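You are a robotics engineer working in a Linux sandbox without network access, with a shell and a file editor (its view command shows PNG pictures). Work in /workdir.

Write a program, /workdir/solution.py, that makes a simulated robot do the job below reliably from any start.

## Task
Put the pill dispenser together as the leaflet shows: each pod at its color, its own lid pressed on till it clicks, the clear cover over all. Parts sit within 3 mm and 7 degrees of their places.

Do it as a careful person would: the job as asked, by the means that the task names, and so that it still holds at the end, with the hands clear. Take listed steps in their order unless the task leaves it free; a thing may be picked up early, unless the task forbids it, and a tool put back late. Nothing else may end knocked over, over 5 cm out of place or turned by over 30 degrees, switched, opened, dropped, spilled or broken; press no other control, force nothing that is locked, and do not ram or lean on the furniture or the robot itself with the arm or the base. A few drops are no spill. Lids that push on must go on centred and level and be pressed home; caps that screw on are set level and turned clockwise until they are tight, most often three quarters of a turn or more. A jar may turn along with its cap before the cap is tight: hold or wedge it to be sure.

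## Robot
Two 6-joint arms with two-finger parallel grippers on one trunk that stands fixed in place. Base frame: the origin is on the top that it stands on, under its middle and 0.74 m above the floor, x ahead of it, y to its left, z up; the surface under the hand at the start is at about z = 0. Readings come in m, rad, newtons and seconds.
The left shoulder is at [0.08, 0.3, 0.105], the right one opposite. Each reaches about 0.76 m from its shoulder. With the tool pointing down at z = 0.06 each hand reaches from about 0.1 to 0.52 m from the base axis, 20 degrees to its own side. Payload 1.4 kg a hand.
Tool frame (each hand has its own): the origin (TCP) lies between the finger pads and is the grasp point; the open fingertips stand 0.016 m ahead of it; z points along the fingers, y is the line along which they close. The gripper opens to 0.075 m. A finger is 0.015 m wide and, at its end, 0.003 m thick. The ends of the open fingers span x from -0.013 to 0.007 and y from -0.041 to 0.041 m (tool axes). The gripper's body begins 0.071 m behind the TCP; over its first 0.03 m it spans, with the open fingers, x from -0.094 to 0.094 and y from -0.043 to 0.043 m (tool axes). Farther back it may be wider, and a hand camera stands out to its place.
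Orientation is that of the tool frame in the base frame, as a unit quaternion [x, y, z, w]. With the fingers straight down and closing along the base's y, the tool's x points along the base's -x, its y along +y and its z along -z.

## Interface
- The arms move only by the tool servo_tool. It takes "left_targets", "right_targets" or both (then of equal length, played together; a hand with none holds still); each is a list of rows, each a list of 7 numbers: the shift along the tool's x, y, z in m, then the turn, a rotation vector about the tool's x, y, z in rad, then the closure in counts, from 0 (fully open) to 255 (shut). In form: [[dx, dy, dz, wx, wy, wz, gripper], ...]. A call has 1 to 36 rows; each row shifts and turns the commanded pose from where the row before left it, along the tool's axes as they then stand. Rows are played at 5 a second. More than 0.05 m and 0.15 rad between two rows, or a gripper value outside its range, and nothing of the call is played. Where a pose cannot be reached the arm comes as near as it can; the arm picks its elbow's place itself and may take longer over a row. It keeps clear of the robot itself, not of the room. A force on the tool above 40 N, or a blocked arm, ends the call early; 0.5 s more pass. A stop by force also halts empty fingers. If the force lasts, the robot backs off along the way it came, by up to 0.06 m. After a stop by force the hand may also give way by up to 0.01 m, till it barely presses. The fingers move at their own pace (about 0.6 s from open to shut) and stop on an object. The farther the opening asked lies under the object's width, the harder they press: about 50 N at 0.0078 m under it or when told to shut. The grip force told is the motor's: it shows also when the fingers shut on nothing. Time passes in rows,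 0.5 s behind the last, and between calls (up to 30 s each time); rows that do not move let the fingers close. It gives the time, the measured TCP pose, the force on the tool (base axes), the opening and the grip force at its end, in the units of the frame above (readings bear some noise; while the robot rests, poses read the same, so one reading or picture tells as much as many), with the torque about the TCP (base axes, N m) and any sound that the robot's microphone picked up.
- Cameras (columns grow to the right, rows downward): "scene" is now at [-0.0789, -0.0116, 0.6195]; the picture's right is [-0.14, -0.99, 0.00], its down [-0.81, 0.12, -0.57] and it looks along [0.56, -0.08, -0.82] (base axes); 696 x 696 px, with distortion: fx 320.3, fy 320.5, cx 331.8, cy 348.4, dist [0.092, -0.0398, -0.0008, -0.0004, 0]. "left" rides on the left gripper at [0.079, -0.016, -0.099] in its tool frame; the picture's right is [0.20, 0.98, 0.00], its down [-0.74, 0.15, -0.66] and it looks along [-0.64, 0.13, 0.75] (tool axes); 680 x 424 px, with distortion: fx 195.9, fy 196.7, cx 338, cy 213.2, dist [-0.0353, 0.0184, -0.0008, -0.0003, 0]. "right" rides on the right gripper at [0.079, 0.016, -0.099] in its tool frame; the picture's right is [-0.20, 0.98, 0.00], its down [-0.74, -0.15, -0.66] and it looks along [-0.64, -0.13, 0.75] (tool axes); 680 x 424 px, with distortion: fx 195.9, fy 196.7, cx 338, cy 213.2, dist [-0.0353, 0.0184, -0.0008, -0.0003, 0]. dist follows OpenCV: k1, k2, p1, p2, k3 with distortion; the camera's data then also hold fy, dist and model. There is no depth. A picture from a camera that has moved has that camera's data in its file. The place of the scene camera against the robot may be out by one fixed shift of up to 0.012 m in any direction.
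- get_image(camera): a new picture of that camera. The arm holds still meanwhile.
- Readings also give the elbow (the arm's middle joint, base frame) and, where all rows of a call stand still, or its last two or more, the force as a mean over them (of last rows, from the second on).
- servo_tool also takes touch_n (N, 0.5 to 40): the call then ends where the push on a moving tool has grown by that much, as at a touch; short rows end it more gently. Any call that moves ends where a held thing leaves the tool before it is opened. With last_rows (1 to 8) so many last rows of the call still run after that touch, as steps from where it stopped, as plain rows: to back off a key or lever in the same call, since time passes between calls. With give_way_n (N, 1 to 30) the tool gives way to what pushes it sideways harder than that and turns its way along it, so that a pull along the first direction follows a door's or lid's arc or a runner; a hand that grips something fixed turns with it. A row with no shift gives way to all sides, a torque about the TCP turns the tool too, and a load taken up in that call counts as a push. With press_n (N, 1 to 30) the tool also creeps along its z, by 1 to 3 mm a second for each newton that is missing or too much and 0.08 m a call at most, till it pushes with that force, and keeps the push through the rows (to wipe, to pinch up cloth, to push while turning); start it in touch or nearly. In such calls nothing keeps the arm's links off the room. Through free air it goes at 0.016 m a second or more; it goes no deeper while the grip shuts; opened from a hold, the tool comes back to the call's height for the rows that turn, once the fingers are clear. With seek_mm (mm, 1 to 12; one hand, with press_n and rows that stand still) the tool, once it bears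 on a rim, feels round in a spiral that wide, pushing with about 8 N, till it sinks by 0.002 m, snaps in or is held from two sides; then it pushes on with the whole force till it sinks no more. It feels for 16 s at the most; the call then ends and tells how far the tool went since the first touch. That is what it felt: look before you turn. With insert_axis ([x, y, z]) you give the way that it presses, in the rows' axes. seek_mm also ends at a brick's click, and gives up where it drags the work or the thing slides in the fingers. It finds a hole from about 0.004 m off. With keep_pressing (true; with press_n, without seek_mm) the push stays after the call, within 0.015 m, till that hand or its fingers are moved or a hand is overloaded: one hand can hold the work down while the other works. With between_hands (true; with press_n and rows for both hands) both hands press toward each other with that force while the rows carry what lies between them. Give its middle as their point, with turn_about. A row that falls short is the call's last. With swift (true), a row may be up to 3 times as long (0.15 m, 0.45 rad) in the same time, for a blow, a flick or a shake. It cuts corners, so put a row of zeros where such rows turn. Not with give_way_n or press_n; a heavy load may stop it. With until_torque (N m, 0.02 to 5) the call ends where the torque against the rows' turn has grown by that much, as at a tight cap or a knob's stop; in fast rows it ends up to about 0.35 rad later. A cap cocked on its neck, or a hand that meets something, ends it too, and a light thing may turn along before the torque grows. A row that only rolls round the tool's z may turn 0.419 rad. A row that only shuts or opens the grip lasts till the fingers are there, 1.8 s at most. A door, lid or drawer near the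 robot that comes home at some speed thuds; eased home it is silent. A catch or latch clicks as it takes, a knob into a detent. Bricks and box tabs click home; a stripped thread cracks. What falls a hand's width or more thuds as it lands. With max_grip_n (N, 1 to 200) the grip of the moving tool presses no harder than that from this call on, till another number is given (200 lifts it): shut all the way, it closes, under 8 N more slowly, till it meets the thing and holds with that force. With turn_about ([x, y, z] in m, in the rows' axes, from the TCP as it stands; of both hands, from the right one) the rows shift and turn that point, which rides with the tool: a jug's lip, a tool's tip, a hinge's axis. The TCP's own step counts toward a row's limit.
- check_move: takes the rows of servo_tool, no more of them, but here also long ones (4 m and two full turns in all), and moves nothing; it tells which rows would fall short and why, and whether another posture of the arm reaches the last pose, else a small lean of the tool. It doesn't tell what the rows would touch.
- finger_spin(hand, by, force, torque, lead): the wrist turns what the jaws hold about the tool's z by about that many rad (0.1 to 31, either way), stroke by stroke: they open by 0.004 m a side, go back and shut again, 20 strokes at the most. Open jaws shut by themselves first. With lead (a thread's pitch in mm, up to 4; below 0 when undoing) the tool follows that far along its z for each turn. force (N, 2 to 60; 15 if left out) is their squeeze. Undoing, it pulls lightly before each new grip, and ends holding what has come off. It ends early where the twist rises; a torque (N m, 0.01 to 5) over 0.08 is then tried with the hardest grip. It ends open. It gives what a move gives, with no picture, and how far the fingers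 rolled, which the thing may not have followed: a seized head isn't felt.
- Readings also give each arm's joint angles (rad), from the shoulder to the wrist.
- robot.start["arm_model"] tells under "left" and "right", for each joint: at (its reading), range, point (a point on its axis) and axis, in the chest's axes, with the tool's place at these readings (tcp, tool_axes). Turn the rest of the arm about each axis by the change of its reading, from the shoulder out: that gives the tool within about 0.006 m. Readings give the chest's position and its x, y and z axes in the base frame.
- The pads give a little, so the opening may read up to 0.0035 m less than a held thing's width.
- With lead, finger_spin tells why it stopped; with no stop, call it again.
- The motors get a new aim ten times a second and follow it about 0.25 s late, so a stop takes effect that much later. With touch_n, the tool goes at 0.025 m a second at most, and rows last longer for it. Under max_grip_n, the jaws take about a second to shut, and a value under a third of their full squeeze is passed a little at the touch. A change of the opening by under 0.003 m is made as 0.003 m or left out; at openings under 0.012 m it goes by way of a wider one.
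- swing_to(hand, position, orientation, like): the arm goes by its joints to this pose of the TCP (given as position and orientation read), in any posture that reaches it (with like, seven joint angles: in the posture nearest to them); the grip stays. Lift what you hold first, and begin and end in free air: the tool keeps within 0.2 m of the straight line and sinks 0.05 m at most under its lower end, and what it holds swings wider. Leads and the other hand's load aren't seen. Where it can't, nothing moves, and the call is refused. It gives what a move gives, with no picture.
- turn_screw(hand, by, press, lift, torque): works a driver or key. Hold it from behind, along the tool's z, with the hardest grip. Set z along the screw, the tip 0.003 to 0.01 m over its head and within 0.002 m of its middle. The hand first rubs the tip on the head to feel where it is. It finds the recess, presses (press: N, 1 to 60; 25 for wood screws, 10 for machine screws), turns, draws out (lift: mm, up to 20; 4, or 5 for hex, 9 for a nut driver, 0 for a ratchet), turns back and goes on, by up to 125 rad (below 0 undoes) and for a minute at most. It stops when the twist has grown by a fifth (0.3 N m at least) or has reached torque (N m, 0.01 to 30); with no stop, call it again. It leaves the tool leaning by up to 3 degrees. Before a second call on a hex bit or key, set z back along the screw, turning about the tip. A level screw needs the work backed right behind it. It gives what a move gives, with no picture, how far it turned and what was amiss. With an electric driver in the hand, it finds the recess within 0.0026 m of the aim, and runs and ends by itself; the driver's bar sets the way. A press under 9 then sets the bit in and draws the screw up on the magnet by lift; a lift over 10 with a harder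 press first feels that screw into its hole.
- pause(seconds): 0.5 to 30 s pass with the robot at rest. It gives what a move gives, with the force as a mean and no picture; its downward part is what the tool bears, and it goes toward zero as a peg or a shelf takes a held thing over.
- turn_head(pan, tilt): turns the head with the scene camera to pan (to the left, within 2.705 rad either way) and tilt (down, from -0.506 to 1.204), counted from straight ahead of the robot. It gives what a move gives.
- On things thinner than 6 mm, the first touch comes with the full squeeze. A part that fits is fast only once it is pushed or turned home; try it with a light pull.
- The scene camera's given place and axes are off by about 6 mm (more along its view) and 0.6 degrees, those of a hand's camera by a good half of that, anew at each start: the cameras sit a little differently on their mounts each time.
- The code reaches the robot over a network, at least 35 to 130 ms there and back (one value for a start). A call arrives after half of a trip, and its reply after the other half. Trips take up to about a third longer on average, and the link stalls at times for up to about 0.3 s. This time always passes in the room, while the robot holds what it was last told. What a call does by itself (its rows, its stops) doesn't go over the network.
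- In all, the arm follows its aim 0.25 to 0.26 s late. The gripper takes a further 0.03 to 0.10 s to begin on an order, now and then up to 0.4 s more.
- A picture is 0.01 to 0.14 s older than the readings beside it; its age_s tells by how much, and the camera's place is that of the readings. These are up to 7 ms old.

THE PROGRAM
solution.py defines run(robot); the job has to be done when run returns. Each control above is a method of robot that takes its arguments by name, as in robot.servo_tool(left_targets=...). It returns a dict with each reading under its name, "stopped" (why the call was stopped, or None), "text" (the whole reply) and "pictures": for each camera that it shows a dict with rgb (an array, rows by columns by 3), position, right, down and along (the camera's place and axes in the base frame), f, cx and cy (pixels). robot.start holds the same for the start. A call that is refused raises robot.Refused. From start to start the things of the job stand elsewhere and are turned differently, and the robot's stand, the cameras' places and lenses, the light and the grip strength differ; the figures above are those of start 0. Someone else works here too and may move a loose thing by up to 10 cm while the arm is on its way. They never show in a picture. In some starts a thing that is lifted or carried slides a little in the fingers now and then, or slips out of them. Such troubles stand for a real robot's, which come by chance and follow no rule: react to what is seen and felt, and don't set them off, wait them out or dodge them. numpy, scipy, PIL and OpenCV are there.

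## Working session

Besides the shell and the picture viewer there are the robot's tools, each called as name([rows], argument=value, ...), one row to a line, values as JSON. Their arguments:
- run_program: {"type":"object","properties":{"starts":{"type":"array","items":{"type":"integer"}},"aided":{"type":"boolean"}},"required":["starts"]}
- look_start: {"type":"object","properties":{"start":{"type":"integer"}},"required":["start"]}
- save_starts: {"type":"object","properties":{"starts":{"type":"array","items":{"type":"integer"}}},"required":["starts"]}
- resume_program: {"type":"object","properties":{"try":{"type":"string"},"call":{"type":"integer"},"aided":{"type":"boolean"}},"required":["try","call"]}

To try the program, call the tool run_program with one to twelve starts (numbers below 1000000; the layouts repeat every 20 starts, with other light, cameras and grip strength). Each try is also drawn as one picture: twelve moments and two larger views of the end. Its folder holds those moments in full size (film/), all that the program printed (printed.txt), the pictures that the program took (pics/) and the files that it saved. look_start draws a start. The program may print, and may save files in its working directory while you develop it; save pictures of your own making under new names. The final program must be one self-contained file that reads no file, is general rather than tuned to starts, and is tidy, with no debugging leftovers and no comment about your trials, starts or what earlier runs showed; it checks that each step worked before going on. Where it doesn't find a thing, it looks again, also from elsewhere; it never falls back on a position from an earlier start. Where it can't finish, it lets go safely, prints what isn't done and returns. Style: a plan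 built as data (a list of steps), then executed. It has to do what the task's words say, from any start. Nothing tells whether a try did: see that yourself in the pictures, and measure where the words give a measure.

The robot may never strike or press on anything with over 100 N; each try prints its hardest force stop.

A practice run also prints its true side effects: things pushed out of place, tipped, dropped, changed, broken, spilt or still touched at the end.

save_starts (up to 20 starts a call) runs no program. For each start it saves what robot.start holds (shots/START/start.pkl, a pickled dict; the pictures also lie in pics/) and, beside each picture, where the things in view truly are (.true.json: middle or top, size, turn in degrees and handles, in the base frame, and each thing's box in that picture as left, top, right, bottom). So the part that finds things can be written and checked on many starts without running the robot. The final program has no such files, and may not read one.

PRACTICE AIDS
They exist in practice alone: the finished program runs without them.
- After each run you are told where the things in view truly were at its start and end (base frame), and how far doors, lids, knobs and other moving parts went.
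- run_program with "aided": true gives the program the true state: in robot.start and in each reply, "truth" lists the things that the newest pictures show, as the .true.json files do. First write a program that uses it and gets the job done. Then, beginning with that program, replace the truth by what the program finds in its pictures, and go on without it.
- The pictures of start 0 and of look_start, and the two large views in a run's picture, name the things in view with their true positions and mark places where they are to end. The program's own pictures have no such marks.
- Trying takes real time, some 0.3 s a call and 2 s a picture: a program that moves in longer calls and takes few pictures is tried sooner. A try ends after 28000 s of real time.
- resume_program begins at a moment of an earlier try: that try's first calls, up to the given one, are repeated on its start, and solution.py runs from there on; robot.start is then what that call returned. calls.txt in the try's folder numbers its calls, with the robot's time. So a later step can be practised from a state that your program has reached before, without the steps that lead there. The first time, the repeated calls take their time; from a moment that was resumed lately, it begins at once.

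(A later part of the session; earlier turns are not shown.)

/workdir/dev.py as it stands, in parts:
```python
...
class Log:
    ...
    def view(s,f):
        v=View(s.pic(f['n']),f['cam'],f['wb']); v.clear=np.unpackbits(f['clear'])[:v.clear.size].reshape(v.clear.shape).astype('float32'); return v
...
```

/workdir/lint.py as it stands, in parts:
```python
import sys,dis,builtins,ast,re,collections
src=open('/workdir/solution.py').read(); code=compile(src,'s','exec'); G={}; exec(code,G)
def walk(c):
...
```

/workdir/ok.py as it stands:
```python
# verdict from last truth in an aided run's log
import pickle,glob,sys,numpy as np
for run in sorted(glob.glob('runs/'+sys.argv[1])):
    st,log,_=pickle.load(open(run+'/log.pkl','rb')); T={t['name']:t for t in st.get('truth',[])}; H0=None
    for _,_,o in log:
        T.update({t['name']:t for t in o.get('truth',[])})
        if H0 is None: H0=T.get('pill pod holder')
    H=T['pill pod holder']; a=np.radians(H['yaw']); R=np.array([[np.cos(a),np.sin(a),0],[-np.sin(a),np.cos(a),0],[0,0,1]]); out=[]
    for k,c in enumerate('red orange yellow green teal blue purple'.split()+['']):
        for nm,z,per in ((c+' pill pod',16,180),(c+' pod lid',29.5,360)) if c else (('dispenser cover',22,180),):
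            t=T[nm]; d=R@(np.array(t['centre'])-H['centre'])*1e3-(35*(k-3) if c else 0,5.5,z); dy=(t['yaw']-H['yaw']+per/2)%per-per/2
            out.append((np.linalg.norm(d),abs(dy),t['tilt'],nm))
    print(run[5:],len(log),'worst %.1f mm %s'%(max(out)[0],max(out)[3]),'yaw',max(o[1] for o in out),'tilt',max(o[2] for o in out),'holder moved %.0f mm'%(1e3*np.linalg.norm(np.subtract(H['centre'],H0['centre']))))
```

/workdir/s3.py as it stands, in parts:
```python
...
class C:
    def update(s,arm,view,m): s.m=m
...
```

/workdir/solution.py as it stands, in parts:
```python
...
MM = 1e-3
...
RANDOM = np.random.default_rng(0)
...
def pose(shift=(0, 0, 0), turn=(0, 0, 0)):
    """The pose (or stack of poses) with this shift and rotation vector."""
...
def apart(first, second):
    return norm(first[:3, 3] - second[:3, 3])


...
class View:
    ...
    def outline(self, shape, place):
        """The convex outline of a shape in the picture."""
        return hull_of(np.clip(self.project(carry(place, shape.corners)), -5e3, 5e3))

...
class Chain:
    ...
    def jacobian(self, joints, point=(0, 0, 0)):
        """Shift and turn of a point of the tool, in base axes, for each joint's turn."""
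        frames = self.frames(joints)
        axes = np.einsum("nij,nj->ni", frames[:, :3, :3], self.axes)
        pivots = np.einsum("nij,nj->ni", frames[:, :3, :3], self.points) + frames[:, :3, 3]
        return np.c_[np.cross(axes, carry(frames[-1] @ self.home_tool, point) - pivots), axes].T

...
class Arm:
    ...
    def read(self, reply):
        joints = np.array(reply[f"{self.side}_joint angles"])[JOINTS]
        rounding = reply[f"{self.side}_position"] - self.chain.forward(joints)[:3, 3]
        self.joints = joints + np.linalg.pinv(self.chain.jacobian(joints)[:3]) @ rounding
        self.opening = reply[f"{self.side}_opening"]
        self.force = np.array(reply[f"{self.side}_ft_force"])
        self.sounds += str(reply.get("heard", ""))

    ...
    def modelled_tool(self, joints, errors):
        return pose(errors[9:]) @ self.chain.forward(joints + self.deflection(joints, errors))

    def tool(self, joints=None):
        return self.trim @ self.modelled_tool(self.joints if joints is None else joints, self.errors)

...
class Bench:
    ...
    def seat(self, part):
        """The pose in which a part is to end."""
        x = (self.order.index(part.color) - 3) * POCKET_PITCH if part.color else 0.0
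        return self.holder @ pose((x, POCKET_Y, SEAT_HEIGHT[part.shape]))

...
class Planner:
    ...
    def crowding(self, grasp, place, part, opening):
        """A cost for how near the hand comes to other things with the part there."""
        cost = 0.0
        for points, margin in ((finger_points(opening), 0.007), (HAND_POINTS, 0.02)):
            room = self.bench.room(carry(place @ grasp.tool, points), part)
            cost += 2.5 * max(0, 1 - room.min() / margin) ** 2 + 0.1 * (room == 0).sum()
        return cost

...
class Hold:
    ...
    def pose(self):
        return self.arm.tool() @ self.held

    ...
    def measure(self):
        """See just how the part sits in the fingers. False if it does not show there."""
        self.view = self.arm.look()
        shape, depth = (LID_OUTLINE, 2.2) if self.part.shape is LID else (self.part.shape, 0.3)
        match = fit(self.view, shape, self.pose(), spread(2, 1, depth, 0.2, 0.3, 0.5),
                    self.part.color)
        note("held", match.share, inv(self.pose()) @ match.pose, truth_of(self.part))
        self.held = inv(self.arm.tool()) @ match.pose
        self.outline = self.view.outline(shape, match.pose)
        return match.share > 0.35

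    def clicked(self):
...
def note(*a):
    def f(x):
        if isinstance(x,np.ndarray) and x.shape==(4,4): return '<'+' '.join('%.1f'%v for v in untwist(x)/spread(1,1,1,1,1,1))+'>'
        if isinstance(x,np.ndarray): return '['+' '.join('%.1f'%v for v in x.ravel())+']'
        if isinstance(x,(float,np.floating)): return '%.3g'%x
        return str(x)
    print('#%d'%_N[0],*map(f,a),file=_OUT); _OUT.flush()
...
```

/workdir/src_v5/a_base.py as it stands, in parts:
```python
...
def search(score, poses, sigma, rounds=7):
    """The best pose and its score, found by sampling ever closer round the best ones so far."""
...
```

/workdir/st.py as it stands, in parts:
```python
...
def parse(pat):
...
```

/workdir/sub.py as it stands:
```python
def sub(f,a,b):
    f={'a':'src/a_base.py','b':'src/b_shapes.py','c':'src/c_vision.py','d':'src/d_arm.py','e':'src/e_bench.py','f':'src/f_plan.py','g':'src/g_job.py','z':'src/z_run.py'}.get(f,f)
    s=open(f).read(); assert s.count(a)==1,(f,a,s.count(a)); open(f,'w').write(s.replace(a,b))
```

run_program(starts=[80,81,82,83,84,85,86,87,88,89], aided=true)

```text
start 80: the program ran to its end; ended at 727 s after 530 calls; force stops 0; side effects: none; picture: runs/028_start80/film.png
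truly, at the start (base frame, m): red pill pod middle [0.357, 0.209, 0.015], turned -82.0 degrees; orange pill pod middle [0.133, 0.107, 0.009], turned 87.0 degrees; yellow pill pod middle [0.447, 0.215, 0.015], turned -83.0 degrees; green pill pod middle [0.308, 0.271, 0.015], turned -88.0 degrees; teal pill pod middle [0.419, 0.154, 0.015], turned -167.0 degrees; blue pill pod middle [0.208, 0.225, 0.015], turned -63.0 degrees; purple pill pod middle [0.362, 0.144, 0.015], turned -84.0 degrees; dispenser cover middle [0.46, -0.034, 0.021], turned -86.0 degrees; red pod lid middle [0.314, -0.298, 0.006], turned -122.0 degrees; orange pod lid middle [0.44, -0.217, 0.006], turned 7.0 degrees; yellow pod lid middle [0.388, -0.225, 0.006], turned -92.0 degrees; green pod lid middle [0.46, -0.297, 0.006], turned -51.0 degrees; teal pod lid middle [0.237, -0.173, 0.006], turned 8.0 degrees; blue pod lid middle [0.393, -0.29, 0.006], turned -83.0 degrees; purple pod lid middle [0.38, -0.376, 0.006], turned 15.0 degrees; pill pod holder middle [0.335, -0.043, 0.011], turned -86.0 degrees
truly, at the end (base frame, m): red pill pod middle [0.333, 0.06, 0.027], turned -86.0 degrees; orange pill pod middle [0.336, 0.026, 0.027], turned 94.0 degrees; yellow pill pod middle [0.337, -0.009, 0.027], turned -86.0 degrees; green pill pod middle [0.34, -0.043, 0.027], turned -86.0 degrees; teal pill pod middle [0.342, -0.077, 0.027], turned 94.0 degrees; blue pill pod middle [0.346, -0.112, 0.027], turned -85.0 degrees; purple pill pod middle [0.347, -0.146, 0.027], turned -86.0 degrees; dispenser cover middle [0.34, -0.044, 0.033], turned -86.0 degrees; red pod lid middle [0.333, 0.06, 0.04], turned -86.0 degrees; orange pod lid middle [0.336, 0.026, 0.04], turned -86.0 degrees;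 yellow pod lid middle [0.337, -0.009, 0.04], turned -86.0 degrees; green pod lid middle [0.34, -0.043, 0.04], turned -86.0 degrees; teal pod lid middle [0.342, -0.077, 0.04], turned -86.0 degrees; blue pod lid middle [0.346, -0.112, 0.04], turned -85.0 degrees; purple pod lid middle [0.347, -0.146, 0.04], turned -86.0 degrees; coral towel middle [0.371, -0.577, 0.016], its own corners [[0.323, -0.467, 0.001], [0.292, -0.577, 0.001], [0.28, -0.698, 0.002], [0.356, -0.484, 0.037]], 29% lying open
The pill dispenser is assembled.

start 81: the program ran to its end; ended at 811 s after 605 calls; force stops 0; side effects: none; picture: runs/028_start81/film.png
truly, at the start (base frame, m): red pill pod middle [0.412, 0.186, 0.019], turned -98.0 degrees; orange pill pod middle [0.229, 0.126, 0.016], turned -133.0 degrees; yellow pill pod middle [0.5, 0.167, 0.019], turned -99.0 degrees; green pill pod middle [0.378, 0.304, 0.017], turned -56.0 degrees; teal pill pod middle [0.468, 0.114, 0.019], turned 27.0 degrees; blue pill pod middle [0.273, 0.191, 0.019], turned 70.0 degrees; purple pill pod middle [0.398, 0.122, 0.019], turned -100.0 degrees; dispenser cover middle [0.443, -0.076, 0.025], turned -102.0 degrees; red pod lid middle [0.22, -0.285, 0.01], turned -105.0 degrees; orange pod lid middle [0.4, -0.273, 0.01], turned -83.0 degrees; yellow pod lid middle [0.341, -0.233, 0.01], turned 97.0 degrees; green pod lid middle [0.407, -0.373, 0.01], turned 49.0 degrees; teal pod lid middle [0.128, -0.165, 0.004], turned -93.0 degrees; blue pod lid middle [0.308, -0.303, 0.01], turned -99.0 degrees; purple pod lid middle [0.273, -0.367, 0.01], turned 152.0 degrees; pill pod board middle [0.36, -0.059, 0.002], turned -102.0 degrees
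truly, at the end (base frame, m): red pill pod middle [0.347, 0.05, 0.031], turned 79.0 degrees; orange pill pod middle [0.34, 0.016, 0.031], turned -102.0 degrees; yellow pill pod middle [0.333, -0.018, 0.031], turned -102.0 degrees; green pill pod middle [0.325, -0.052, 0.031], turned -102.0 degrees; teal pill pod middle [0.318, -0.086, 0.031], turned -102.0 degrees; blue pill pod middle [0.311, -0.12, 0.031], turned 78.0 degrees; purple pill pod middle [0.304, -0.154, 0.031], turned -102.0 degrees; dispenser cover middle [0.325, -0.053, 0.037], turned -101.0 degrees; red pod lid middle [0.347, 0.05, 0.044], turned -101.0 degrees; orange pod lid middle [0.34, 0.016, 0.044], turned -102.0 degrees; yellow pod lid middle [0.333, -0.018, 0.044], turned -102.0 degrees; green pod lid middle [0.325, -0.052, 0.044], turned -102.0 degrees; teal pod lid middle [0.318, -0.086, 0.044], turned -101.0 degrees; blue pod lid middle [0.311, -0.12, 0.044], turned -102.0 degrees; purple pod lid middle [0.304, -0.154, 0.044], turned -102.0 degrees; coral towel middle [0.208, -0.573, 0.02], its own corners [[0.192, -0.454, 0.005], [0.131, -0.552, 0.005], [0.087, -0.664, 0.006], [0.219, -0.48, 0.041]], 29% lying open
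The pill dispenser is assembled.

start 82: the program ran to its end; ended at 837 s after 613 calls; force stops 0; side effects: none; picture: runs/028_start82/film.png
truly, at the start (base frame, m): red pill pod middle [0.32, 0.212, 0.016], turned 50.0 degrees; orange pill pod middle [0.189, 0.034, 0.016], turned 35.0 degrees; yellow pill pod middle [0.392, 0.203, 0.016], turned -75.0 degrees; green pill pod middle [0.246, 0.237, 0.016], turned -80.0 degrees; teal pill pod middle [0.422, 0.136, 0.016], turned -139.0 degrees; blue pill pod middle [0.194, 0.161, 0.016], turned -161.0 degrees; purple pill pod middle [0.318, 0.12, 0.016], turned -76.0 degrees; dispenser cover middle [0.441, -0.042, 0.022], turned -78.0 degrees; red pod lid middle [0.324, -0.324, 0.007], turned -81.0 degrees; orange pod lid middle [0.486, -0.222, 0.007], turned -73.0 degrees; yellow pod lid middle [0.398, -0.241, 0.007], turned -84.0 degrees; green pod lid middle [0.525, -0.284, 0.007], turned -12.0 degrees; teal pod lid middle [0.26, -0.285, 0.007], turned 132.0 degrees; blue pod lid middle [0.404, -0.323, 0.007], turned -148.0 degrees; purple pod lid middle [0.367, -0.414, 0.007], turned 126.0 degrees; pill pod holder middle [0.318, -0.069, 0.012], turned -78.0 degrees
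truly, at the end (base frame, m): red pill pod middle [0.301, 0.033, 0.028], turned 102.0 degrees; orange pill pod middle [0.309, -0.001, 0.028], turned 102.0 degrees; yellow pill pod middle [0.316, -0.035, 0.028], turned -77.0 degrees; green pill pod middle [0.324, -0.069, 0.028], turned -78.0 degrees; teal pill pod middle [0.332, -0.103, 0.028], turned 103.0 degrees; blue pill pod middle [0.338, -0.137, 0.028], turned -77.0 degrees; purple pill pod middle [0.346, -0.171, 0.028], turned -78.0 degrees; dispenser cover middle [0.324, -0.067, 0.034], turned -78.0 degrees; red pod lid middle [0.301, 0.033, 0.041], turned -77.0 degrees; orange pod lid middle [0.309, -0.001, 0.041], turned -77.0 degrees; yellow pod lid middle [0.316, -0.035, 0.041], turned -77.0 degrees; green pod lid middle [0.324, -0.069, 0.041], turned -78.0 degrees; teal pod lid middle [0.332, -0.103, 0.041], turned -77.0 degrees; blue pod lid middle [0.338, -0.137, 0.041], turned -77.0 degrees; purple pod lid middle [0.346, -0.171, 0.041], turned -77.0 degrees; coral towel middle [0.432, -0.592, 0.017], its own corners [[0.369, -0.49, 0.002], [0.354, -0.604, 0.002], [0.36, -0.725, 0.003], [0.404, -0.502, 0.038]], 29% lying open
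purple pod: it does not go onto its seat
The pill dispenser is assembled.

start 83: the program ran to its end; ended at 710 s after 512 calls; force stops 0; side effects: none; picture: runs/028_start83/film.png
truly, at the start (base frame, m): red pill pod middle [0.319, 0.173, 0.019], turned -125.0 degrees; orange pill pod middle [0.123, 0.061, 0.013], turned -26.0 degrees; yellow pill pod middle [0.407, 0.214, 0.019], turned -71.0 degrees; green pill pod middle [0.291, 0.25, 0.019], turned -95.0 degrees; teal pill pod middle [0.433, 0.129, 0.019], turned -34.0 degrees; blue pill pod middle [0.212, 0.201, 0.019], turned 114.0 degrees; purple pill pod middle [0.329, 0.117, 0.019], turned -91.0 degrees; dispenser cover middle [0.422, -0.046, 0.025], turned -107.0 degrees; red pod lid middle [0.233, -0.31, 0.01], turned 145.0 degrees; orange pod lid middle [0.404, -0.232, 0.01], turned 73.0 degrees; yellow pod lid middle [0.301, -0.256, 0.01], turned 76.0 degrees; green pod lid middle [0.391, -0.354, 0.01], turned -28.0 degrees; teal pod lid middle [0.162, -0.171, 0.01], turned -27.0 degrees; blue pod lid middle [0.308, -0.317, 0.01], turned -90.0 degrees; purple pod lid middle [0.271, -0.389, 0.01], turned 80.0 degrees; pill pod board middle [0.32, -0.067, 0.002], turned -93.0 degrees
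truly, at the end (base frame, m): red pill pod middle [0.291, 0.038, 0.031], turned 87.0 degrees; orange pill pod middle [0.289, 0.003, 0.031], turned -93.0 degrees; yellow pill pod middle [0.287, -0.032, 0.031], turned -93.0 degrees; green pill pod middle [0.285, -0.066, 0.031], turned -93.0 degrees; teal pill pod middle [0.283, -0.101, 0.031], turned -93.0 degrees; blue pill pod middle [0.282, -0.136, 0.031], turned 87.0 degrees; purple pill pod middle [0.28, -0.17, 0.031], turned -93.0 degrees; dispenser cover middle [0.286, -0.066, 0.037], turned -93.0 degrees; red pod lid middle [0.291, 0.038, 0.044], turned -93.0 degrees; orange pod lid middle [0.289, 0.003, 0.044], turned -93.0 degrees; yellow pod lid middle [0.287, -0.032, 0.044], turned -93.0 degrees; green pod lid middle [0.285, -0.066, 0.044], turned -93.0 degrees; teal pod lid middle [0.283, -0.101, 0.044], turned -93.0 degrees; blue pod lid middle [0.282, -0.136, 0.044], turned -93.0 degrees; purple pod lid middle [0.28, -0.17, 0.044], turned -93.0 degrees; coral towel middle [0.251, -0.6, 0.02], its own corners [[0.216, -0.485, 0.004], [0.172, -0.59, 0.005], [0.146, -0.708, 0.006], [0.247, -0.505, 0.041]], 29% lying open
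The pill dispenser is assembled.

start 84: the program ran to its end; ended at 689 s after 522 calls; force stops 1, the hardest at 41 N; side effects: none; picture: runs/028_start84/film.png
truly, at the start (base frame, m): red pill pod middle [0.331, 0.157, 0.017], turned 101.0 degrees; orange pill pod middle [0.242, 0.047, 0.017], turned -77.0 degrees; yellow pill pod middle [0.418, 0.196, 0.017], turned 35.0 degrees; green pill pod middle [0.244, 0.229, 0.017], turned -2.0 degrees; teal pill pod middle [0.428, 0.063, 0.017], turned 132.0 degrees; blue pill pod middle [0.156, 0.08, 0.014], turned -148.0 degrees; purple pill pod middle [0.327, 0.073, 0.017], turned -83.0 degrees; dispenser cover middle [0.429, -0.103, 0.023], turned -85.0 degrees; red pod lid middle [0.278, -0.368, 0.009], turned -88.0 degrees; orange pod lid middle [0.451, -0.286, 0.009], turned -80.0 degrees; yellow pod lid middle [0.362, -0.295, 0.009], turned -91.0 degrees; green pod lid middle [0.426, -0.38, 0.009], turned -177.0 degrees; teal pod lid middle [0.191, -0.221, 0.006], turned -11.0 degrees; blue pod lid middle [0.37, -0.38, 0.009], turned 30.0 degrees; purple pod lid middle [0.343, -0.468, 0.008], turned 120.0 degrees; pill pod board middle [0.344, -0.111, 0.0], turned -85.0 degrees
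truly, at the end (base frame, m): red pill pod middle [0.299, -0.011, 0.029], turned 95.0 degrees; orange pill pod middle [0.302, -0.046, 0.029], turned -85.0 degrees; yellow pill pod middle [0.305, -0.08, 0.029], turned -85.0 degrees; green pill pod middle [0.309, -0.114, 0.029], turned -84.0 degrees; teal pill pod middle [0.312, -0.149, 0.029], turned 96.0 degrees; blue pill pod middle [0.316, -0.183, 0.029], turned 95.0 degrees; purple pill pod middle [0.319, -0.218, 0.029], turned -85.0 degrees; dispenser cover middle [0.31, -0.115, 0.035], turned -85.0 degrees; red pod lid middle [0.299, -0.011, 0.043], turned -85.0 degrees; orange pod lid middle [0.302, -0.046, 0.043], turned -85.0 degrees; yellow pod lid middle [0.305, -0.08, 0.043], turned -85.0 degrees; green pod lid middle [0.309, -0.114, 0.043], turned -84.0 degrees; teal pod lid middle [0.312, -0.149, 0.043], turned -84.0 degrees; blue pod lid middle [0.316, -0.183, 0.043], turned -85.0 degrees; purple pod lid middle [0.319, -0.218, 0.043], turned -84.0 degrees; coral towel middle [0.353, -0.647, 0.019], its own corners [[0.302, -0.539, 0.003], [0.274, -0.65, 0.004], [0.265, -0.77, 0.005], [0.335, -0.555, 0.04]], 29% lying open
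The pill dispenser is assembled.

start 85: the program ran to its end; ended at 673 s after 479 calls; force stops 0; side effects: none; picture: runs/028_start85/film.png
truly, at the start (base frame, m): red pill pod middle [0.33, 0.261, 0.016], turned 96.0 degrees; orange pill pod middle [0.097, 0.073, 0.01], turned 11.0 degrees; yellow pill pod middle [0.383, 0.311, 0.016], turned 130.0 degrees; green pill pod middle [0.272, 0.34, 0.016], turned -109.0 degrees; teal pill pod middle [0.418, 0.213, 0.016], turned -71.0 degrees; blue pill pod middle [0.196, 0.215, 0.016], turned -174.0 degrees; purple pill pod middle [0.33, 0.192, 0.016], turned -75.0 degrees; dispenser cover middle [0.455, 0.032, 0.022], turned -77.0 degrees; red pod lid middle [0.342, -0.252, 0.007], turned -80.0 degrees; orange pod lid middle [0.511, -0.172, 0.007], turned 85.0 degrees; yellow pod lid middle [0.428, -0.167, 0.007], turned -29.0 degrees; green pod lid middle [0.522, -0.234, 0.007], turned -164.0 degrees; teal pod lid middle [0.238, -0.206, 0.001], turned 8.0 degrees; blue pod lid middle [0.43, -0.231, 0.007], turned -74.0 degrees; purple pod lid middle [0.401, -0.305, 0.007], turned -82.0 degrees; coral towel middle [0.454, -0.518, 0.017], its own corners [[0.389, -0.417, 0.002], [0.376, -0.531, 0.002], [0.383, -0.652, 0.003], [0.424, -0.429, 0.038]], 29% lying open
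truly, at the end (base frame, m): red pill pod middle [0.315, 0.106, 0.028], turned 103.0 degrees; orange pill pod middle [0.323, 0.072, 0.028], turned -78.0 degrees; yellow pill pod middle [0.331, 0.039, 0.028], turned 103.0 degrees; green pill pod middle [0.339, 0.004, 0.028], turned 103.0 degrees; teal pill pod middle [0.346, -0.029, 0.028], turned -77.0 degrees; blue pill pod middle [0.354, -0.063, 0.028], turned 104.0 degrees; purple pill pod middle [0.362, -0.096, 0.028], turned -77.0 degrees; dispenser cover middle [0.339, 0.003, 0.034], turned -77.0 degrees; red pod lid middle [0.315, 0.106, 0.041], turned -77.0 degrees; orange pod lid middle [0.323, 0.072, 0.041], turned -78.0 degrees; yellow pod lid middle [0.331, 0.039, 0.041], turned -77.0 degrees; green pod lid middle [0.339, 0.004, 0.041], turned -77.0 degrees; teal pod lid middle [0.346, -0.029, 0.041], turned -77.0 degrees; blue pod lid middle [0.354, -0.063, 0.041], turned -76.0 degrees; purple pod lid middle [0.362, -0.096, 0.041], turned -77.0 degrees; coral towel middle [0.454, -0.518, 0.017], its own corners [[0.389, -0.417, 0.002], [0.376, -0.531, 0.002], [0.383, -0.652, 0.003], [0.424, -0.429, 0.038]], 29% lying open
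The pill dispenser is assembled.

start 86: the program ran to its end; ended at 742 s after 575 calls; force stops 0; side effects: none; picture: runs/028_start86/film.png
truly, at the start (base frame, m): red pill pod middle [0.299, 0.128, 0.01], turned -80.0 degrees; orange pill pod middle [0.223, 0.06, 0.01], turned -140.0 degrees; yellow pill pod middle [0.382, 0.199, 0.01], turned 166.0 degrees; green pill pod middle [0.268, 0.209, 0.01], turned -83.0 degrees; teal pill pod middle [0.422, 0.103, 0.01], turned -75.0 degrees; blue pill pod middle [0.124, 0.072, 0.004], turned 127.0 degrees; purple pill pod middle [0.333, 0.088, 0.01], turned -79.0 degrees; dispenser cover middle [0.447, -0.081, 0.016], turned -81.0 degrees; red pod lid middle [0.315, -0.356, 0.002], turned -84.0 degrees; orange pod lid middle [0.482, -0.262, 0.002], turned -76.0 degrees; yellow pod lid middle [0.393, -0.277, 0.002], turned -87.0 degrees; green pod lid middle [0.471, -0.334, 0.002], turned -177.0 degrees; teal pod lid middle [0.22, -0.268, -0.001], turned -119.0 degrees; blue pod lid middle [0.404, -0.341, 0.002], turned -78.0 degrees; purple pod lid middle [0.362, -0.447, 0.002], turned -156.0 degrees; pill pod holder middle [0.323, -0.101, 0.006], turned -81.0 degrees
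truly, at the end (base frame, m): red pill pod middle [0.313, 0.002, 0.022], turned -81.0 degrees; orange pill pod middle [0.317, -0.033, 0.022], turned -81.0 degrees; yellow pill pod middle [0.323, -0.067, 0.022], turned 99.0 degrees; green pill pod middle [0.329, -0.101, 0.022], turned -81.0 degrees; teal pill pod middle [0.334, -0.135, 0.022], turned -81.0 degrees; blue pill pod middle [0.34, -0.169, 0.022], turned 99.0 degrees; purple pill pod middle [0.345, -0.204, 0.022], turned -81.0 degrees; dispenser cover middle [0.328, -0.102, 0.028], turned -81.0 degrees; red pod lid middle [0.313, 0.002, 0.036], turned -81.0 degrees; orange pod lid middle [0.317, -0.033, 0.036], turned -81.0 degrees; yellow pod lid middle [0.323, -0.067, 0.036], turned -81.0 degrees; green pod lid middle [0.329, -0.101, 0.036], turned -81.0 degrees; teal pod lid middle [0.334, -0.135, 0.036], turned -81.0 degrees; blue pod lid middle [0.34, -0.169, 0.036], turned -81.0 degrees; purple pod lid middle [0.345, -0.204, 0.036], turned -80.0 degrees; coral towel middle [0.408, -0.629, 0.012], its own corners [[0.35, -0.524, -0.004], [0.329, -0.637, -0.004], [0.329, -0.758, -0.003], [0.384, -0.538, 0.033]], 29% lying open
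The pill dispenser is assembled.

start 87: the program ran to its end; ended at 725 s after 589 calls; force stops 0; side effects: none; picture: runs/028_start87/film.png
truly, at the start (base frame, m): red pill pod middle [0.3, 0.299, 0.017], turned 94.0 degrees; orange pill pod middle [0.119, 0.185, 0.011], turned -14.0 degrees; yellow pill pod middle [0.385, 0.318, 0.017], turned -144.0 degrees; green pill pod middle [0.229, 0.324, 0.017], turned -59.0 degrees; teal pill pod middle [0.39, 0.233, 0.017], turned -77.0 degrees; blue pill pod middle [0.17, 0.282, 0.017], turned 3.0 degrees; purple pill pod middle [0.301, 0.222, 0.017], turned -81.0 degrees; dispenser cover middle [0.387, 0.063, 0.023], turned 96.0 degrees; red pod lid middle [0.245, -0.227, 0.009], turned -146.0 degrees; orange pod lid middle [0.411, -0.144, 0.009], turned -109.0 degrees; yellow pod lid middle [0.328, -0.155, 0.009], turned 176.0 degrees; green pod lid middle [0.452, -0.239, 0.009], turned 80.0 degrees; teal pod lid middle [0.098, -0.153, 0.003], turned 179.0 degrees; blue pod lid middle [0.387, -0.223, 0.009], turned -163.0 degrees; purple pod lid middle [0.315, -0.279, 0.009], turned -88.0 degrees; coral towel middle [0.344, -0.498, 0.019], its own corners [[0.29, -0.39, 0.003], [0.265, -0.502, 0.004], [0.259, -0.622, 0.005], [0.324, -0.405, 0.04]], 29% lying open
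truly, at the end (base frame, m): red pill pod middle [0.275, 0.138, 0.029], turned 96.0 degrees; orange pill pod middle [0.279, 0.103, 0.029], turned -83.0 degrees; yellow pill pod middle [0.284, 0.068, 0.029], turned 97.0 degrees; green pill pod middle [0.288, 0.034, 0.029], turned -83.0 degrees; teal pill pod middle [0.292, 0.001, 0.029], turned -83.0 degrees; blue pill pod middle [0.296, -0.035, 0.029], turned -83.0 degrees; purple pill pod middle [0.301, -0.069, 0.029], turned -83.0 degrees; dispenser cover middle [0.288, 0.036, 0.035], turned 97.0 degrees; red pod lid middle [0.275, 0.138, 0.043], turned -84.0 degrees; orange pod lid middle [0.279, 0.103, 0.043], turned -83.0 degrees; yellow pod lid middle [0.284, 0.068, 0.043], turned -83.0 degrees; green pod lid middle [0.288, 0.034, 0.043], turned -83.0 degrees; teal pod lid middle [0.292, 0.001, 0.043], turned -83.0 degrees; blue pod lid middle [0.296, -0.035, 0.043], turned -83.0 degrees; purple pod lid middle [0.301, -0.069, 0.043], turned -83.0 degrees; coral towel middle [0.344, -0.498, 0.019], its own corners [[0.29, -0.39, 0.003], [0.265, -0.502, 0.004], [0.259, -0.622, 0.005], [0.324, -0.405, 0.04]], 29% lying open
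blue pod: it has shifted in the fingers
The pill dispenser is assembled.

start 88: the program ran to its end; ended at 654 s after 495 calls; force stops 0; side effects: none; picture: runs/028_start88/film.png
truly, at the start (base frame, m): red pill pod middle [0.309, 0.571, 0.015], turned 88.0 degrees; orange pill pod middle [0.169, 0.405, 0.015], turned 157.0 degrees; yellow pill pod middle [0.403, 0.548, 0.015], turned 173.0 degrees; green pill pod middle [0.238, 0.592, 0.015], turned 68.0 degrees; teal pill pod middle [0.389, 0.483, 0.015], turned -146.0 degrees; blue pill pod middle [0.004, 0.481, 0.009], turned -164.0 degrees; purple pill pod middle [0.307, 0.481, 0.015], turned -148.0 degrees; dispenser cover middle [0.429, 0.262, 0.021], turned 84.0 degrees; red pod lid middle [0.243, 0.02, 0.006], turned -89.0 degrees; orange pod lid middle [0.397, 0.074, 0.006], turned -47.0 degrees; yellow pod lid middle [0.309, 0.099, 0.006], turned -120.0 degrees; green pod lid middle [0.419, -0.008, 0.006], turned 173.0 degrees; teal pod lid middle [0.193, 0.075, 0.006], turned 2.0 degrees; blue pod lid middle [0.321, 0.012, 0.006], turned -71.0 degrees; purple pod lid middle [0.292, -0.042, 0.006], turned -91.0 degrees; coral towel middle [0.309, -0.262, 0.016], its own corners [[0.262, -0.151, 0.0], [0.23, -0.261, 0.001], [0.218, -0.382, 0.002], [0.295, -0.169, 0.037]], 29% lying open
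truly, at the end (base frame, m): red pill pod middle [0.275, 0.377, 0.027], turned 94.0 degrees; orange pill pod middle [0.277, 0.342, 0.027], turned 94.0 degrees; yellow pill pod middle [0.28, 0.308, 0.027], turned 94.0 degrees; green pill pod middle [0.282, 0.272, 0.027], turned 94.0 degrees; teal pill pod middle [0.284, 0.239, 0.027], turned -86.0 degrees; blue pill pod middle [0.286, 0.204, 0.027], turned -86.0 degrees; purple pill pod middle [0.288, 0.17, 0.027], turned 94.0 degrees; dispenser cover middle [0.282, 0.273, 0.033], turned 94.0 degrees; red pod lid middle [0.275, 0.377, 0.04], turned -87.0 degrees; orange pod lid middle [0.277, 0.342, 0.04], turned -87.0 degrees; yellow pod lid middle [0.28, 0.308, 0.04], turned -86.0 degrees; green pod lid middle [0.282, 0.272, 0.04], turned -87.0 degrees; teal pod lid middle [0.284, 0.239, 0.04], turned -87.0 degrees; blue pod lid middle [0.286, 0.204, 0.04], turned -87.0 degrees; purple pod lid middle [0.288, 0.17, 0.04], turned -87.0 degrees; pill pod holder middle [0.277, 0.273, 0.011], turned -86.0 degrees
The pill dispenser is assembled.

start 89: the program ran to its end; ended at 805 s after 567 calls; force stops 0; side effects: none; picture: runs/028_start89/film.png
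truly, at the start (base frame, m): red pill pod middle [0.348, 0.327, 0.015], turned 120.0 degrees; orange pill pod middle [0.23, 0.191, 0.015], turned -90.0 degrees; yellow pill pod middle [0.404, 0.27, 0.015], turned -82.0 degrees; green pill pod middle [0.253, 0.34, 0.015], turned 162.0 degrees; teal pill pod middle [0.41, 0.205, 0.015], turned -79.0 degrees; blue pill pod middle [0.158, 0.287, 0.014], turned 153.0 degrees; purple pill pod middle [0.351, 0.221, 0.015], turned -88.0 degrees; dispenser cover middle [0.419, 0.021, 0.021], turned -85.0 degrees; red pod lid middle [0.25, -0.244, 0.006], turned -148.0 degrees; orange pod lid middle [0.417, -0.146, 0.006], turned -130.0 degrees; yellow pod lid middle [0.349, -0.171, 0.006], turned -91.0 degrees; green pod lid middle [0.414, -0.23, 0.006], turned 159.0 degrees; teal pod lid middle [0.068, -0.097, 0.0], turned 82.0 degrees; blue pod lid middle [0.355, -0.235, 0.006], turned -82.0 degrees; purple pod lid middle [0.299, -0.326, 0.006], turned 105.0 degrees; coral towel middle [0.335, -0.523, 0.016], its own corners [[0.286, -0.413, 0.001], [0.256, -0.524, 0.001], [0.246, -0.644, 0.002], [0.319, -0.43, 0.037]], 29% lying open
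truly, at the end (base frame, m): red pill pod middle [0.291, 0.115, 0.027], turned 95.0 degrees; orange pill pod middle [0.294, 0.081, 0.027], turned -86.0 degrees; yellow pill pod middle [0.297, 0.045, 0.027], turned -86.0 degrees; green pill pod middle [0.299, 0.01, 0.027], turned 95.0 degrees; teal pill pod middle [0.303, -0.023, 0.027], turned -85.0 degrees; blue pill pod middle [0.305, -0.059, 0.027], turned -85.0 degrees; purple pill pod middle [0.308, -0.093, 0.027], turned -85.0 degrees; dispenser cover middle [0.3, 0.013, 0.033], turned -86.0 degrees; red pod lid middle [0.291, 0.115, 0.04], turned -85.0 degrees; orange pod lid middle [0.294, 0.081, 0.04], turned -85.0 degrees; yellow pod lid middle [0.297, 0.045, 0.04], turned -86.0 degrees; green pod lid middle [0.299, 0.01, 0.04], turned -85.0 degrees; teal pod lid middle [0.303, -0.023, 0.04], turned -85.0 degrees; blue pod lid middle [0.305, -0.059, 0.04], turned -85.0 degrees; purple pod lid middle [0.308, -0.093, 0.04], turned -85.0 degrees; coral towel middle [0.335, -0.523, 0.016], its own corners [[0.286, -0.413, 0.001], [0.256, -0.524, 0.001], [0.246, -0.644, 0.002], [0.319, -0.43, 0.037]], 29% lying open
The pill dispenser is assembled.
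```

```bash
cd /workdir && python3 ok.py '028*'; cat > s7.py <<'E'
import pickle,glob,sys,numpy as np
out=[]
for run in sorted(glob.glob('runs/02[15678]*')):
    st,log,_=pickle.load(open(run+'/log.pkl','rb')); T={}
    for _,_,o in log: T.update({t['name']:t for t in o.get('truth',[])})
    H=T['pill pod holder']; a=np.radians(H['yaw']); R=np.array([[np.cos(a),np.sin(a),0],[-np.sin(a),np.cos(a),0],[0,0,1]])
    d=R@(np.array(T['dispenser cover']['centre'])-H['centre'])*1e3-(0,5.5,22)
    if abs(d).max()<10: out.append(d)
out=np.array(out); print(len(out)); print(np.sort(out[:,0]).round(1)); print(np.sort(out[:,1]).round(1)); print(np.sort(np.linalg.norm(out,axis=1)).round(1)[-6:]); print(T['dispenser cover'],H)
E
python3 s7.py; python3 st.py '028*' | head -9
```

```text
028_start80 530 worst 2.2 mm red pod lid yaw 1.0 tilt 0 holder moved 0 mm
028_start81 605 worst 1.1 mm purple pod lid yaw 1.0 tilt 0 holder moved 1 mm
028_start82 613 worst 2.0 mm dispenser cover yaw 1.0 tilt 0 holder moved 1 mm
028_start83 512 worst 1.8 mm yellow pod lid yaw 0.0 tilt 0 holder moved 0 mm
028_start84 522 worst 1.9 mm orange pod lid yaw 1.0 tilt 0 holder moved 0 mm
028_start85 479 worst 2.1 mm purple pod lid yaw 1.0 tilt 0 holder moved 0 mm
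028_start86 575 worst 2.1 mm orange pod lid yaw 1.0 tilt 0 holder moved 0 mm
028_start87 589 worst 1.7 mm yellow pod lid yaw 1.0 tilt 0 holder moved 0 mm
028_start88 495 worst 2.3 mm purple pod lid yaw 1.0 tilt 0 holder moved 1 mm
028_start89 567 worst 1.6 mm green pod lid yaw 1.0 tilt 0 holder moved 0 mm
39
[-1.7 -1.6 -1.5 -1.5 -1.3 -1.1 -1.  -1.  -0.7 -0.6 -0.6 -0.3 -0.3 -0.3
 -0.2 -0.2  0.3  0.4  0.4  0.5  0.7  0.7  0.7  0.9  0.9  0.9  1.   1.1
  1.3  1.3  1.3  1.3  1.3  1.4  1.4  1.7  1.7  1.8  1.8]
[-1.4 -1.4 -0.7 -0.6 -0.6 -0.6 -0.6 -0.5 -0.5 -0.5 -0.5 -0.5 -0.4 -0.4
 -0.2 -0.2  0.3  0.3  0.3  0.3  0.3  0.4  0.4  0.4  0.5  0.5  0.5  0.5
  0.5  0.6  0.6  0.6  0.6  0.7  0.7  0.7  0.7  0.8  1. ]
[1.7 1.8 1.8 1.9 1.9 2. ]
{'name': 'dispenser cover', 'centre': [0.3, 0.013, 0.033], 'size': [0.254, 0.056, 0.04], 'yaw': -86.0, 'tilt': 0, 'foot_top_z': [0.013, 0.053]} {'name': 'pill pod holder', 'centre': [0.294, 0.011, 0.011], 'size': [0.264, 0.077, 0.02], 'yaw': -85.0, 'tilt': 0, 'foot_top_z': [0.001, 0.021]}
pod left 61 looks 4.7 landings [(0, 1), (1, 59), (2, 1)]
pod right 12 looks 6.7 landings [(1, 7), (2, 3), (4, 1), (8, 1)]
lid left 12 looks 2.7 landings [(1, 11), (2, 1)]
lid right 58 looks 3.4 landings [(1, 48), (2, 7), (3, 2), (4, 1)]
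cover left 4 looks 4.0 landings [(1, 4)]
cover right 6 looks 4.3 landings [(1, 6)]
028_start82 #286 TROUBLE purple pod it does not go onto its seat
028_start87 #183 TROUBLE blue pod it has shifted in the fingers
```

```bash
cd /workdir && n=$(grep "plan purple pod" runs/028_start82/notes.txt | tail -2 | head -1 | cut -d' ' -f1 | tr -d '#'); awk -v a=$n '{n=substr($1,2)+0} n>=a && n<=330' runs/028_start82/notes.txt | grep -v ' holder \| sight ' | cut -c1-100 | (head -24; echo ...; tail -22)
```

```text
#206 plan purple pod right 0.24 0.042 0.061 0.247 direct
#211 at grasp <1.0 0.6 0.1 -0.3 0.9 -0.1> [5.7 7.8 1.0]
#212 gripped 41.2 <-0.9 0.0 -3.1 0.0 -0.2 -0.0>
#213 held 0.792 <6.5 -0.1 0.4 -0.0 -0.1 0.1> T[319, 123, 20] -76.0 1
#216 miss <1.9 -1.0 37.0 -0.1 -0.6 -0.7> T[347, -177, 69] -78.0 0
#218 miss <1.6 -0.1 35.4 0.1 -0.6 -0.3> T[347, -176, 67] -78.0 0
#220 miss <0.8 0.1 32.8 0.1 -0.6 -0.2> T[347, -175, 65] -78.0 0
#222 miss <0.7 -0.5 12.6 0.1 -0.6 -0.1> T[347, -175, 45] -78.0 1
#224 miss <0.1 0.3 12.7 0.2 -0.6 -0.0> T[347, -175, 45] -78.0 1
#225 press 2 [0.5 -1.2 2.8] [1.3 0.0 18.1] 
#229 miss <0.1 0.6 12.6 -0.2 -0.6 -0.1> T[348, -175, 45] -78.0 0
#230 press 2 [0.1 -1.0 2.6] [-0.1 -0.4 18.4] 
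#234 miss <-1.0 0.4 11.6 -0.0 -0.6 0.2> T[347, -173, 44] -77.0 0
#236 miss <1.2 -0.1 12.3 -0.1 -0.7 -0.1> T[347, -176, 44] -78.0 0
#237 press 2 [1.8 -0.6 2.6] [2.2 0.7 16.1] 
#241 miss <-0.6 1.7 13.2 -0.0 -0.5 0.1> T[349, -174, 45] -77.0 0
#243 miss <0.3 -0.6 12.0 -0.1 -0.5 0.0> T[347, -175, 44] -78.0 0
#245 miss <-2.0 1.3 12.7 0.0 -0.5 0.3> T[348, -172, 45] -77.0 1
#246 press 2 [-1.6 -0.4 2.7] [1.2 -0.5 16.6] 
#250 miss <-1.8 0.6 11.7 0.0 -0.5 0.0> T[347, -173, 44] -78.0 0
#252 miss <-0.8 1.8 13.6 0.1 -0.5 0.0> T[349, -173, 46] -78.0 0
#253 press 2 [-0.4 -0.5 2.6] [2.2 0.0 17.6] 
#257 miss <-0.0 0.6 13.4 0.2 -0.5 0.0> T[348, -174, 45] -78.0 0
#259 miss <-0.8 1.5 13.0 0.5 -0.7 -0.1> T[349, -176, 45] -78.0 1
...
```

```bash
cd /workdir && python3 - <<'E'
import re,glob,numpy as np
from st import parse
D={(d['run'],d['n']):d for d in parse('02[15678]*')}
V=[]
for f in sorted(glob.glob('runs/02[15678]*/notes.txt')):
    for l in open(f):
        w=l.split()
        if len(w)>1 and w[1]=='plan': d=D[(f.split('/')[1],int(w[0][1:]))]
        if len(w)>4 and w[1]=='held':
            v=np.array([float(x) for x in re.search('<(.*?)>',l)[1].split()]); V.append(np.linalg.norm(v[:3]))
            if V[-1]>4: print(d['run'],d['name'],l[:50].strip(),'land',d['land'],len(d['tr']))
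print(len(V),np.percentile(V,[50,90,97]))
E
```

```text
025_start70 yellow lid #476 held 1 <2.3 -0.4 -3.8 0.0 0.0 -0.2> T[129, -1 land 1 0
026_start72 purple pod #195 held 0.73 <-6.2 0.6 0.2 -0.0 -0.1 -0.2> T[348 land 0 1
028_start82 purple pod #213 held 0.792 <6.5 -0.1 0.4 -0.0 -0.1 0.1> T[319 land 8 1
028_start86 orange lid #331 held 0.956 <-3.6 -0.3 -1.9 0.0 -0.0 0.0> T[48 land 2 0
614 [1.12 2.84 3.26]
```

```bash
cd /workdir && cat > e1_.py <<'E'
from sub import sub
sub('g','''        self.held = inv(self.arm.tool()) @ match.pose
        self.outline = self.view.outline(shape, match.pose)
        return match.share > 0.35
''','''        as_meant = match.share > 0.35 and apart(match.pose, self.pose()) < 5.5 * MM
        self.held = inv(self.arm.tool()) @ match.pose
        self.outline = self.view.outline(shape, match.pose)
        return as_meant
''')
sub('g','''"""See just how the part sits in the fingers. False if it does not show there."""''','''"""See just how the part sits in the fingers. False if that is not as it was meant to."""''')
E
python3 e1_.py; cat > fin.py <<'E'
import glob,re
s=''.join(open(f).read() for f in sorted(glob.glob('/workdir/src/[a-z]_*.py')))
s='\n'.join(l for l in s.split('\n') if not re.match(r'\s*(if .*: )?note\(',l))
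s=re.sub(r'\n{2,}(# -----)',r'\n\n\n\1',s); s=re.sub(r'\n{4,}','\n\n\n',s)
assert 'note(' not in s and 'truth' not in s
open('/workdir/solution.py','w').write(s.rstrip('\n')+'\n')
E
python3 fin.py; python3 lint.py -l; wc -l solution.py; python3 -m pyflakes solution.py 2>&1 | head; sed -n '/^def overlap/,/^# -----.*the arms/p' solution.py
```

```text
LONG 908 return self.trim @ self.modelled_tool(self.joints if joints 
LONG 941 motion = np.array([self.chain.jacobian(at) @ (goal - way[-1]
LONG 1064 self.covariance = np.diag(np.r_[self.ARM_SIGMA, self.ARM_SIG
LONG 1572 grasp.width + spare) for spare, cost in ((0.019, 0), (0.013,
LONG 1611 spots = [(cost + norm(point - foot) + norm(point - goal) + 0
LONG 1654 # Heights over a part's seat: clear of its neighbours, and j
LONG 1778 """The best grasp that the robot's own body allows, its goal
LONG 1817 """Close the fingers on the part and lift it; note `exactly`
2007 solution.py
python3.13: No module named pyflakes
def overlap(first, second):
    """Intersection over union of two convex outlines."""
    both = np.concatenate([first, second])
    low, scale = both.min(0), 63 / max(np.ptp(both, axis=0).max(), 1)
    masks = np.zeros((2, 64, 64), np.uint8)
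    for mask, hull in zip(masks, (first, second)):
        cv2.fillConvexPoly(mask, np.round((hull - low) * scale).astype(np.int32), 1)
    return masks.all(0).sum() / masks.any(0).sum()


def poses_for_patch(view, patch, shape, ground):
    """Upright poses of the shape on the ground that would show as this patch, likeliest first."""
    centred, height, middle = pose(-shape.middle), ground + shape.middle[2], centroid(patch)
    place = view.on_level(middle, height)
    if place is None:
        return []
    rated = []
    for yaw in np.arange(0, np.pi, 15 * DEG):
        hull = view.outline(shape, upright(place, yaw) @ centred)
        if not 0.4 < cv2.contourArea(patch) / cv2.contourArea(hull) < 1.7:
            continue
        shift = middle - centroid(hull)
        better = view.on_level(middle + shift, height)
        if better is not None:
            rated.append((overlap(patch, hull + shift), upright(better, yaw) @ centred))
    return [guess for value, guess in sorted(rated, key=lambda r: -r[0]) if value > 0.5]


def color_agreement(view, shape, place, color, others=()):
    """How well the shape at this pose is filled with its color and not surrounded by it (to 1)."""
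    mask = np.zeros(view.gray.shape, np.uint8)
    cv2.fillConvexPoly(mask, np.round(view.outline(shape, place)).astype(np.int32), 1)
    clear = (view.without(others) > 0).astype(np.uint8)
    ring = cv2.dilate(mask, np.ones((11, 11))) - cv2.dilate(mask, np.ones((5, 5)))
    purity = view.purity(color)
    inside, around = purity[(mask & clear & ~view.glare) > 0], purity[(ring & clear) > 0]
    if len(inside) < 30 or not len(around):
        return 0.0
    least = max(0.16, 0.55 * np.median(inside))
    return (inside > least).mean() - (around > least).mean()


def top_agreement(view, shape, place, color):
    """How well the top looks plain with a name on it (a lid) or hollow (a pod), up to 1."""
    eye = carry(inv(place), view.camera[:3, 3])
    if unit(eye)[2] < 0.3:
        return 0.35
    if shape is not POD and norm(eye) < 0.25:
        return np.clip((lettering(view, shape, place, DAYS[color]).max() - 0.45) / 0.2, 0, 1)
    spots = np.array(list(product(np.linspace(-12, 12, 9), (-18, -15, -12, -9, 9, 12, 15, 18),
                                  [shape.height / MM]))) * MM
    light = np.log(sample(view.value, view.project(carry(place, spots))[None])[0] + 1)
    shading = spots @ np.linalg.lstsq(spots, light, rcond=None)[0]
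    plain = np.clip((0.33 - np.ptp(np.percentile(light - shading, (15, 85)))) / 0.18, 0, 1)
    return 1 - plain if shape is POD else plain


def rating(view, shape, match, color, others):
    """How sure it is that the match shows this very part (to 1)."""
    return (match.share * color_agreement(view, shape, match.pose, color, others)
            * (0.4 + 0.6 * top_agreement(view, shape, match.pose, color)))


def find_upright(view, shape, color, ground, wanted, sigma, others=()):
    """Rated matches of an upright pod or lid to the picture, at places that pass `wanted`."""
    found = []
    for patch in color_patches(view, color, others):
        guesses = [g for g in poses_for_patch(view, patch, shape, ground) if wanted(g[:3, 3])]
        for guess in guesses[:4:3]:
            match = fit(view, shape, guess, sigma, color, reach=4)
            found.append((rating(view, shape, match, color, others), match))
    return found


def sight_lines(view, shape, color, ground, others):
    """For each patch that may be this part, the lowest and highest point that it may lie at."""
    for patch in color_patches(view, color, others):
        low, high = (view.on_level(centroid(patch), ground + height) for height in (0, 0.055))
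        if low is not None:
            if 0.15 < cv2.contourArea(patch) / cv2.contourArea(view.outline(shape, pose(low))) < 4:
                yield np.array([low, high])


def outline_score(view, shape, color, ground, others):
    """A function that rates poses of a part: its color reaches to its outline and ends there."""
    block = Shape([shape.bounds], outline_edges(shape.bounds, COLORED, 0, 0), 8 * MM)
    colored = np.tanh((view.purity(color) - 0.27) / 0.12) * view.without(others)
    colored = cv2.GaussianBlur(colored, (0, 0), 1)

    def score(poses):
        sight = (inv(poses) @ view.camera)[:, None, :3, 3] - block.point
        on_outline = (sight * block.face).sum(2) * (sight * block.side).sum(2) < 0
        middle = view.project(carry(poses, [shape.middle]))
        rays = view.project(carry(poses, block.point)) - middle
        votes = sum(np.sign(1 - scale) * sample(colored, middle + scale * rays)
                    for scale in (0.7, 0.92, 1.06, 1.25)) / 4
        sunk = np.maximum(ground - 0.012 - shape.heights(poses).min(1), 0)
        return (votes * on_outline).sum(1) / (on_outline.sum(1) + 1e-6) - 20 * sunk

    return score


def find_tumbled(views, shape, color, ground, others, wanted):
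    """Rated poses of a pod or lid that may lie any way up and on other things, from two views."""
    outlines = [outline_score(view, shape, color, ground, others) for view in views]
    found, centred = [], pose(-shape.middle)

    def score(poses):
        return sum(outline(poses @ centred) for outline in outlines)

    lines = [line for view in views for line in sight_lines(view, shape, color, ground, others)]
    for line, lean in product(lines, (0.2, 3, 3)):
        if not wanted(line.mean(0)):
            continue
        places = np.linspace(*line, 1500) + RANDOM.normal(size=(1500, 3)) * 5 * MM
        poses = (pose(places, np.outer(RANDOM.random(1500) * np.pi, UP))
                 @ pose(turn=RANDOM.normal(size=(1500, 3)) * (lean, lean, 0)))
        guess, _ = search(score, poses, spread(4, 4, 4, 10, 10, 10))
        # The outline does not tell which of the like faces is the top.
        for turn in np.arange(0, 360, 180 if shape is LID else 90) * DEG:
            place = guess @ pose(turn=(0, turn, 0)) @ centred
            ratings = [rating(view, shape, fit(view, shape, place, spread(2, 2, 2, 3, 3, 3), color),
                              color, others) for view in views]
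            found.append((np.mean(ratings), place))
    return found


def track(view, shape, color, expected, others):
    """The rating and pose of a part that lies about as expected, at the same height."""
    up = abs(up_axis(expected))
    sigma = spread(*(7 - 6 * up), *(2 + 4 * up))
    score = outline_score(view, shape, color, -np.inf, others)
    shifts = pose(RANDOM.normal(size=(2000, 3)) * (8 * MM, 8 * MM, 0))
    guess = shifts[score(shifts @ expected).argmax()] @ expected
    match = fit(view, shape, guess, sigma, color)
    return rating(view, shape, match, color, others), match.pose


# ---------------------------------------------------------------- the arms
```

```bash
cd /workdir && cat > e1_.py <<'E'
from sub import sub
sub('d','''        return self.trim @ self.modelled_tool(self.joints if joints is None else joints, self.errors)
''','''        joints = self.joints if joints is None else joints
        return self.trim @ self.modelled_tool(joints, self.errors)
''')
sub('d','''            motion = np.array([self.chain.jacobian(at) @ (goal - way[-1]) for at in (way[-1], goal)])
''','''            ends = way[-1], goal
            motion = np.array([self.chain.jacobian(end) @ (goal - way[-1]) for end in ends])
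''')
sub('d','np.linspace(way[-1], goal, int(','np.linspace(*ends, int(')
sub('d','''        self.covariance = np.diag(np.r_[self.ARM_SIGMA, self.ARM_SIGMA, 0.01, 0.01, 0.005, 0.02] ** 2)''','''        self.covariance = np.diag(np.r_[self.ARM_SIGMA, self.ARM_SIGMA, self.HOLDER_SIGMA] ** 2)''')
sub('d','''    BACKLASH = 0.004
''','''    HOLDER_SIGMA = (0.01, 0.01, 0.005, 0.02)
    BACKLASH = 0.004
''')
sub('f','''                    (self.crowding(grasp, place, part, grasp.width + spare) + cost,
                     grasp.width + spare) for spare, cost in ((0.019, 0), (0.013, 0.05), (0.009, 0.2)))''','''                    (self.crowding(grasp, place, part, grasp.width + spare) + cost,
                     grasp.width + spare) for spare, cost in SPARE_OPENING_COSTS.items())''')
sub('f','''RELAY_COST = 1.0''','''SPARE_OPENING_COSTS = {19 * MM: 0, 13 * MM: 0.05, 9 * MM: 0.2}
RELAY_COST = 1.0''')
sub('f','''        goal = self.bench.seat(part)[:3, 3]
        spots = [(cost + norm(point - foot) + norm(point - goal) + 0.3 * whim * RANDOM.random(), point)''','''        ends = np.array([foot, self.bench.seat(part)[:3, 3]])
        spots = [(cost + norm(point - ends, axis=1).sum() + 0.3 * whim * RANDOM.random(), point)''')
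sub('g','# Heights over a part\'s seat: clear of its neighbours, and just clear of the rim that it has to pass.','# Heights over a part\'s seat: clear of its neighbours, and just clear of the rim round the seat.')
sub('g','"""The best grasp that the robot\'s own body allows, its goal and whether that is the seat."""','"""The best grasp that the robot\'s body allows, its goal and whether that is the seat."""')
sub('g','"""Close the fingers on the part and lift it; note `exactly` how it sits in them if asked."""','"""Close the fingers on the part; see `exactly` how it sits in them if asked."""')
E
python3 e1_.py; rm -rf src_v6; cp -r src src_v6; python3 fin.py; python3 lint.py -l; grep -nE "#" solution.py | grep -iE "start|run|tri(al|ed)|debug" ; grep -nE "open\(|pickle|print\(" solution.py; tail -28 solution.py
```

```text
1748:                print(f"{name}: {trouble}")
2011:    print("\n".join(undone) or "The pill dispenser is assembled.")
    def stand_clear(self):
        self.free_hands()
        self.bench.make_way()


# ---------------------------------------------------------------- the plan

PLAN = ([("find the holder and the parts", Job.survey)]
        + [(f"put the {color} pod at its color", Job.fit_part, f"{color} pod") for color in COLORS]
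        + [("see that all pods stand upright", Job.review_pods)]
        + [(f"press the {color} lid on", Job.fit_part, f"{color} lid") for color in COLORS]
        + [("put the cover over all", Job.fit_part, "cover"),
           ("take the hands clear", Job.stand_clear)])
PASSES = 5  # each further pass takes up the steps that are not done yet


def run(robot):
    job = Job(robot)
    for _ in range(PASSES):
        undone = []
        for wording, step, *arguments in PLAN:
            try:
                step(job, *arguments)
            except SETBACKS as trouble:
                undone.append(f"Not done: {wording} ({trouble})")
        if not undone:
            break
    print("\n".join(undone) or "The pill dispenser is assembled.")
```

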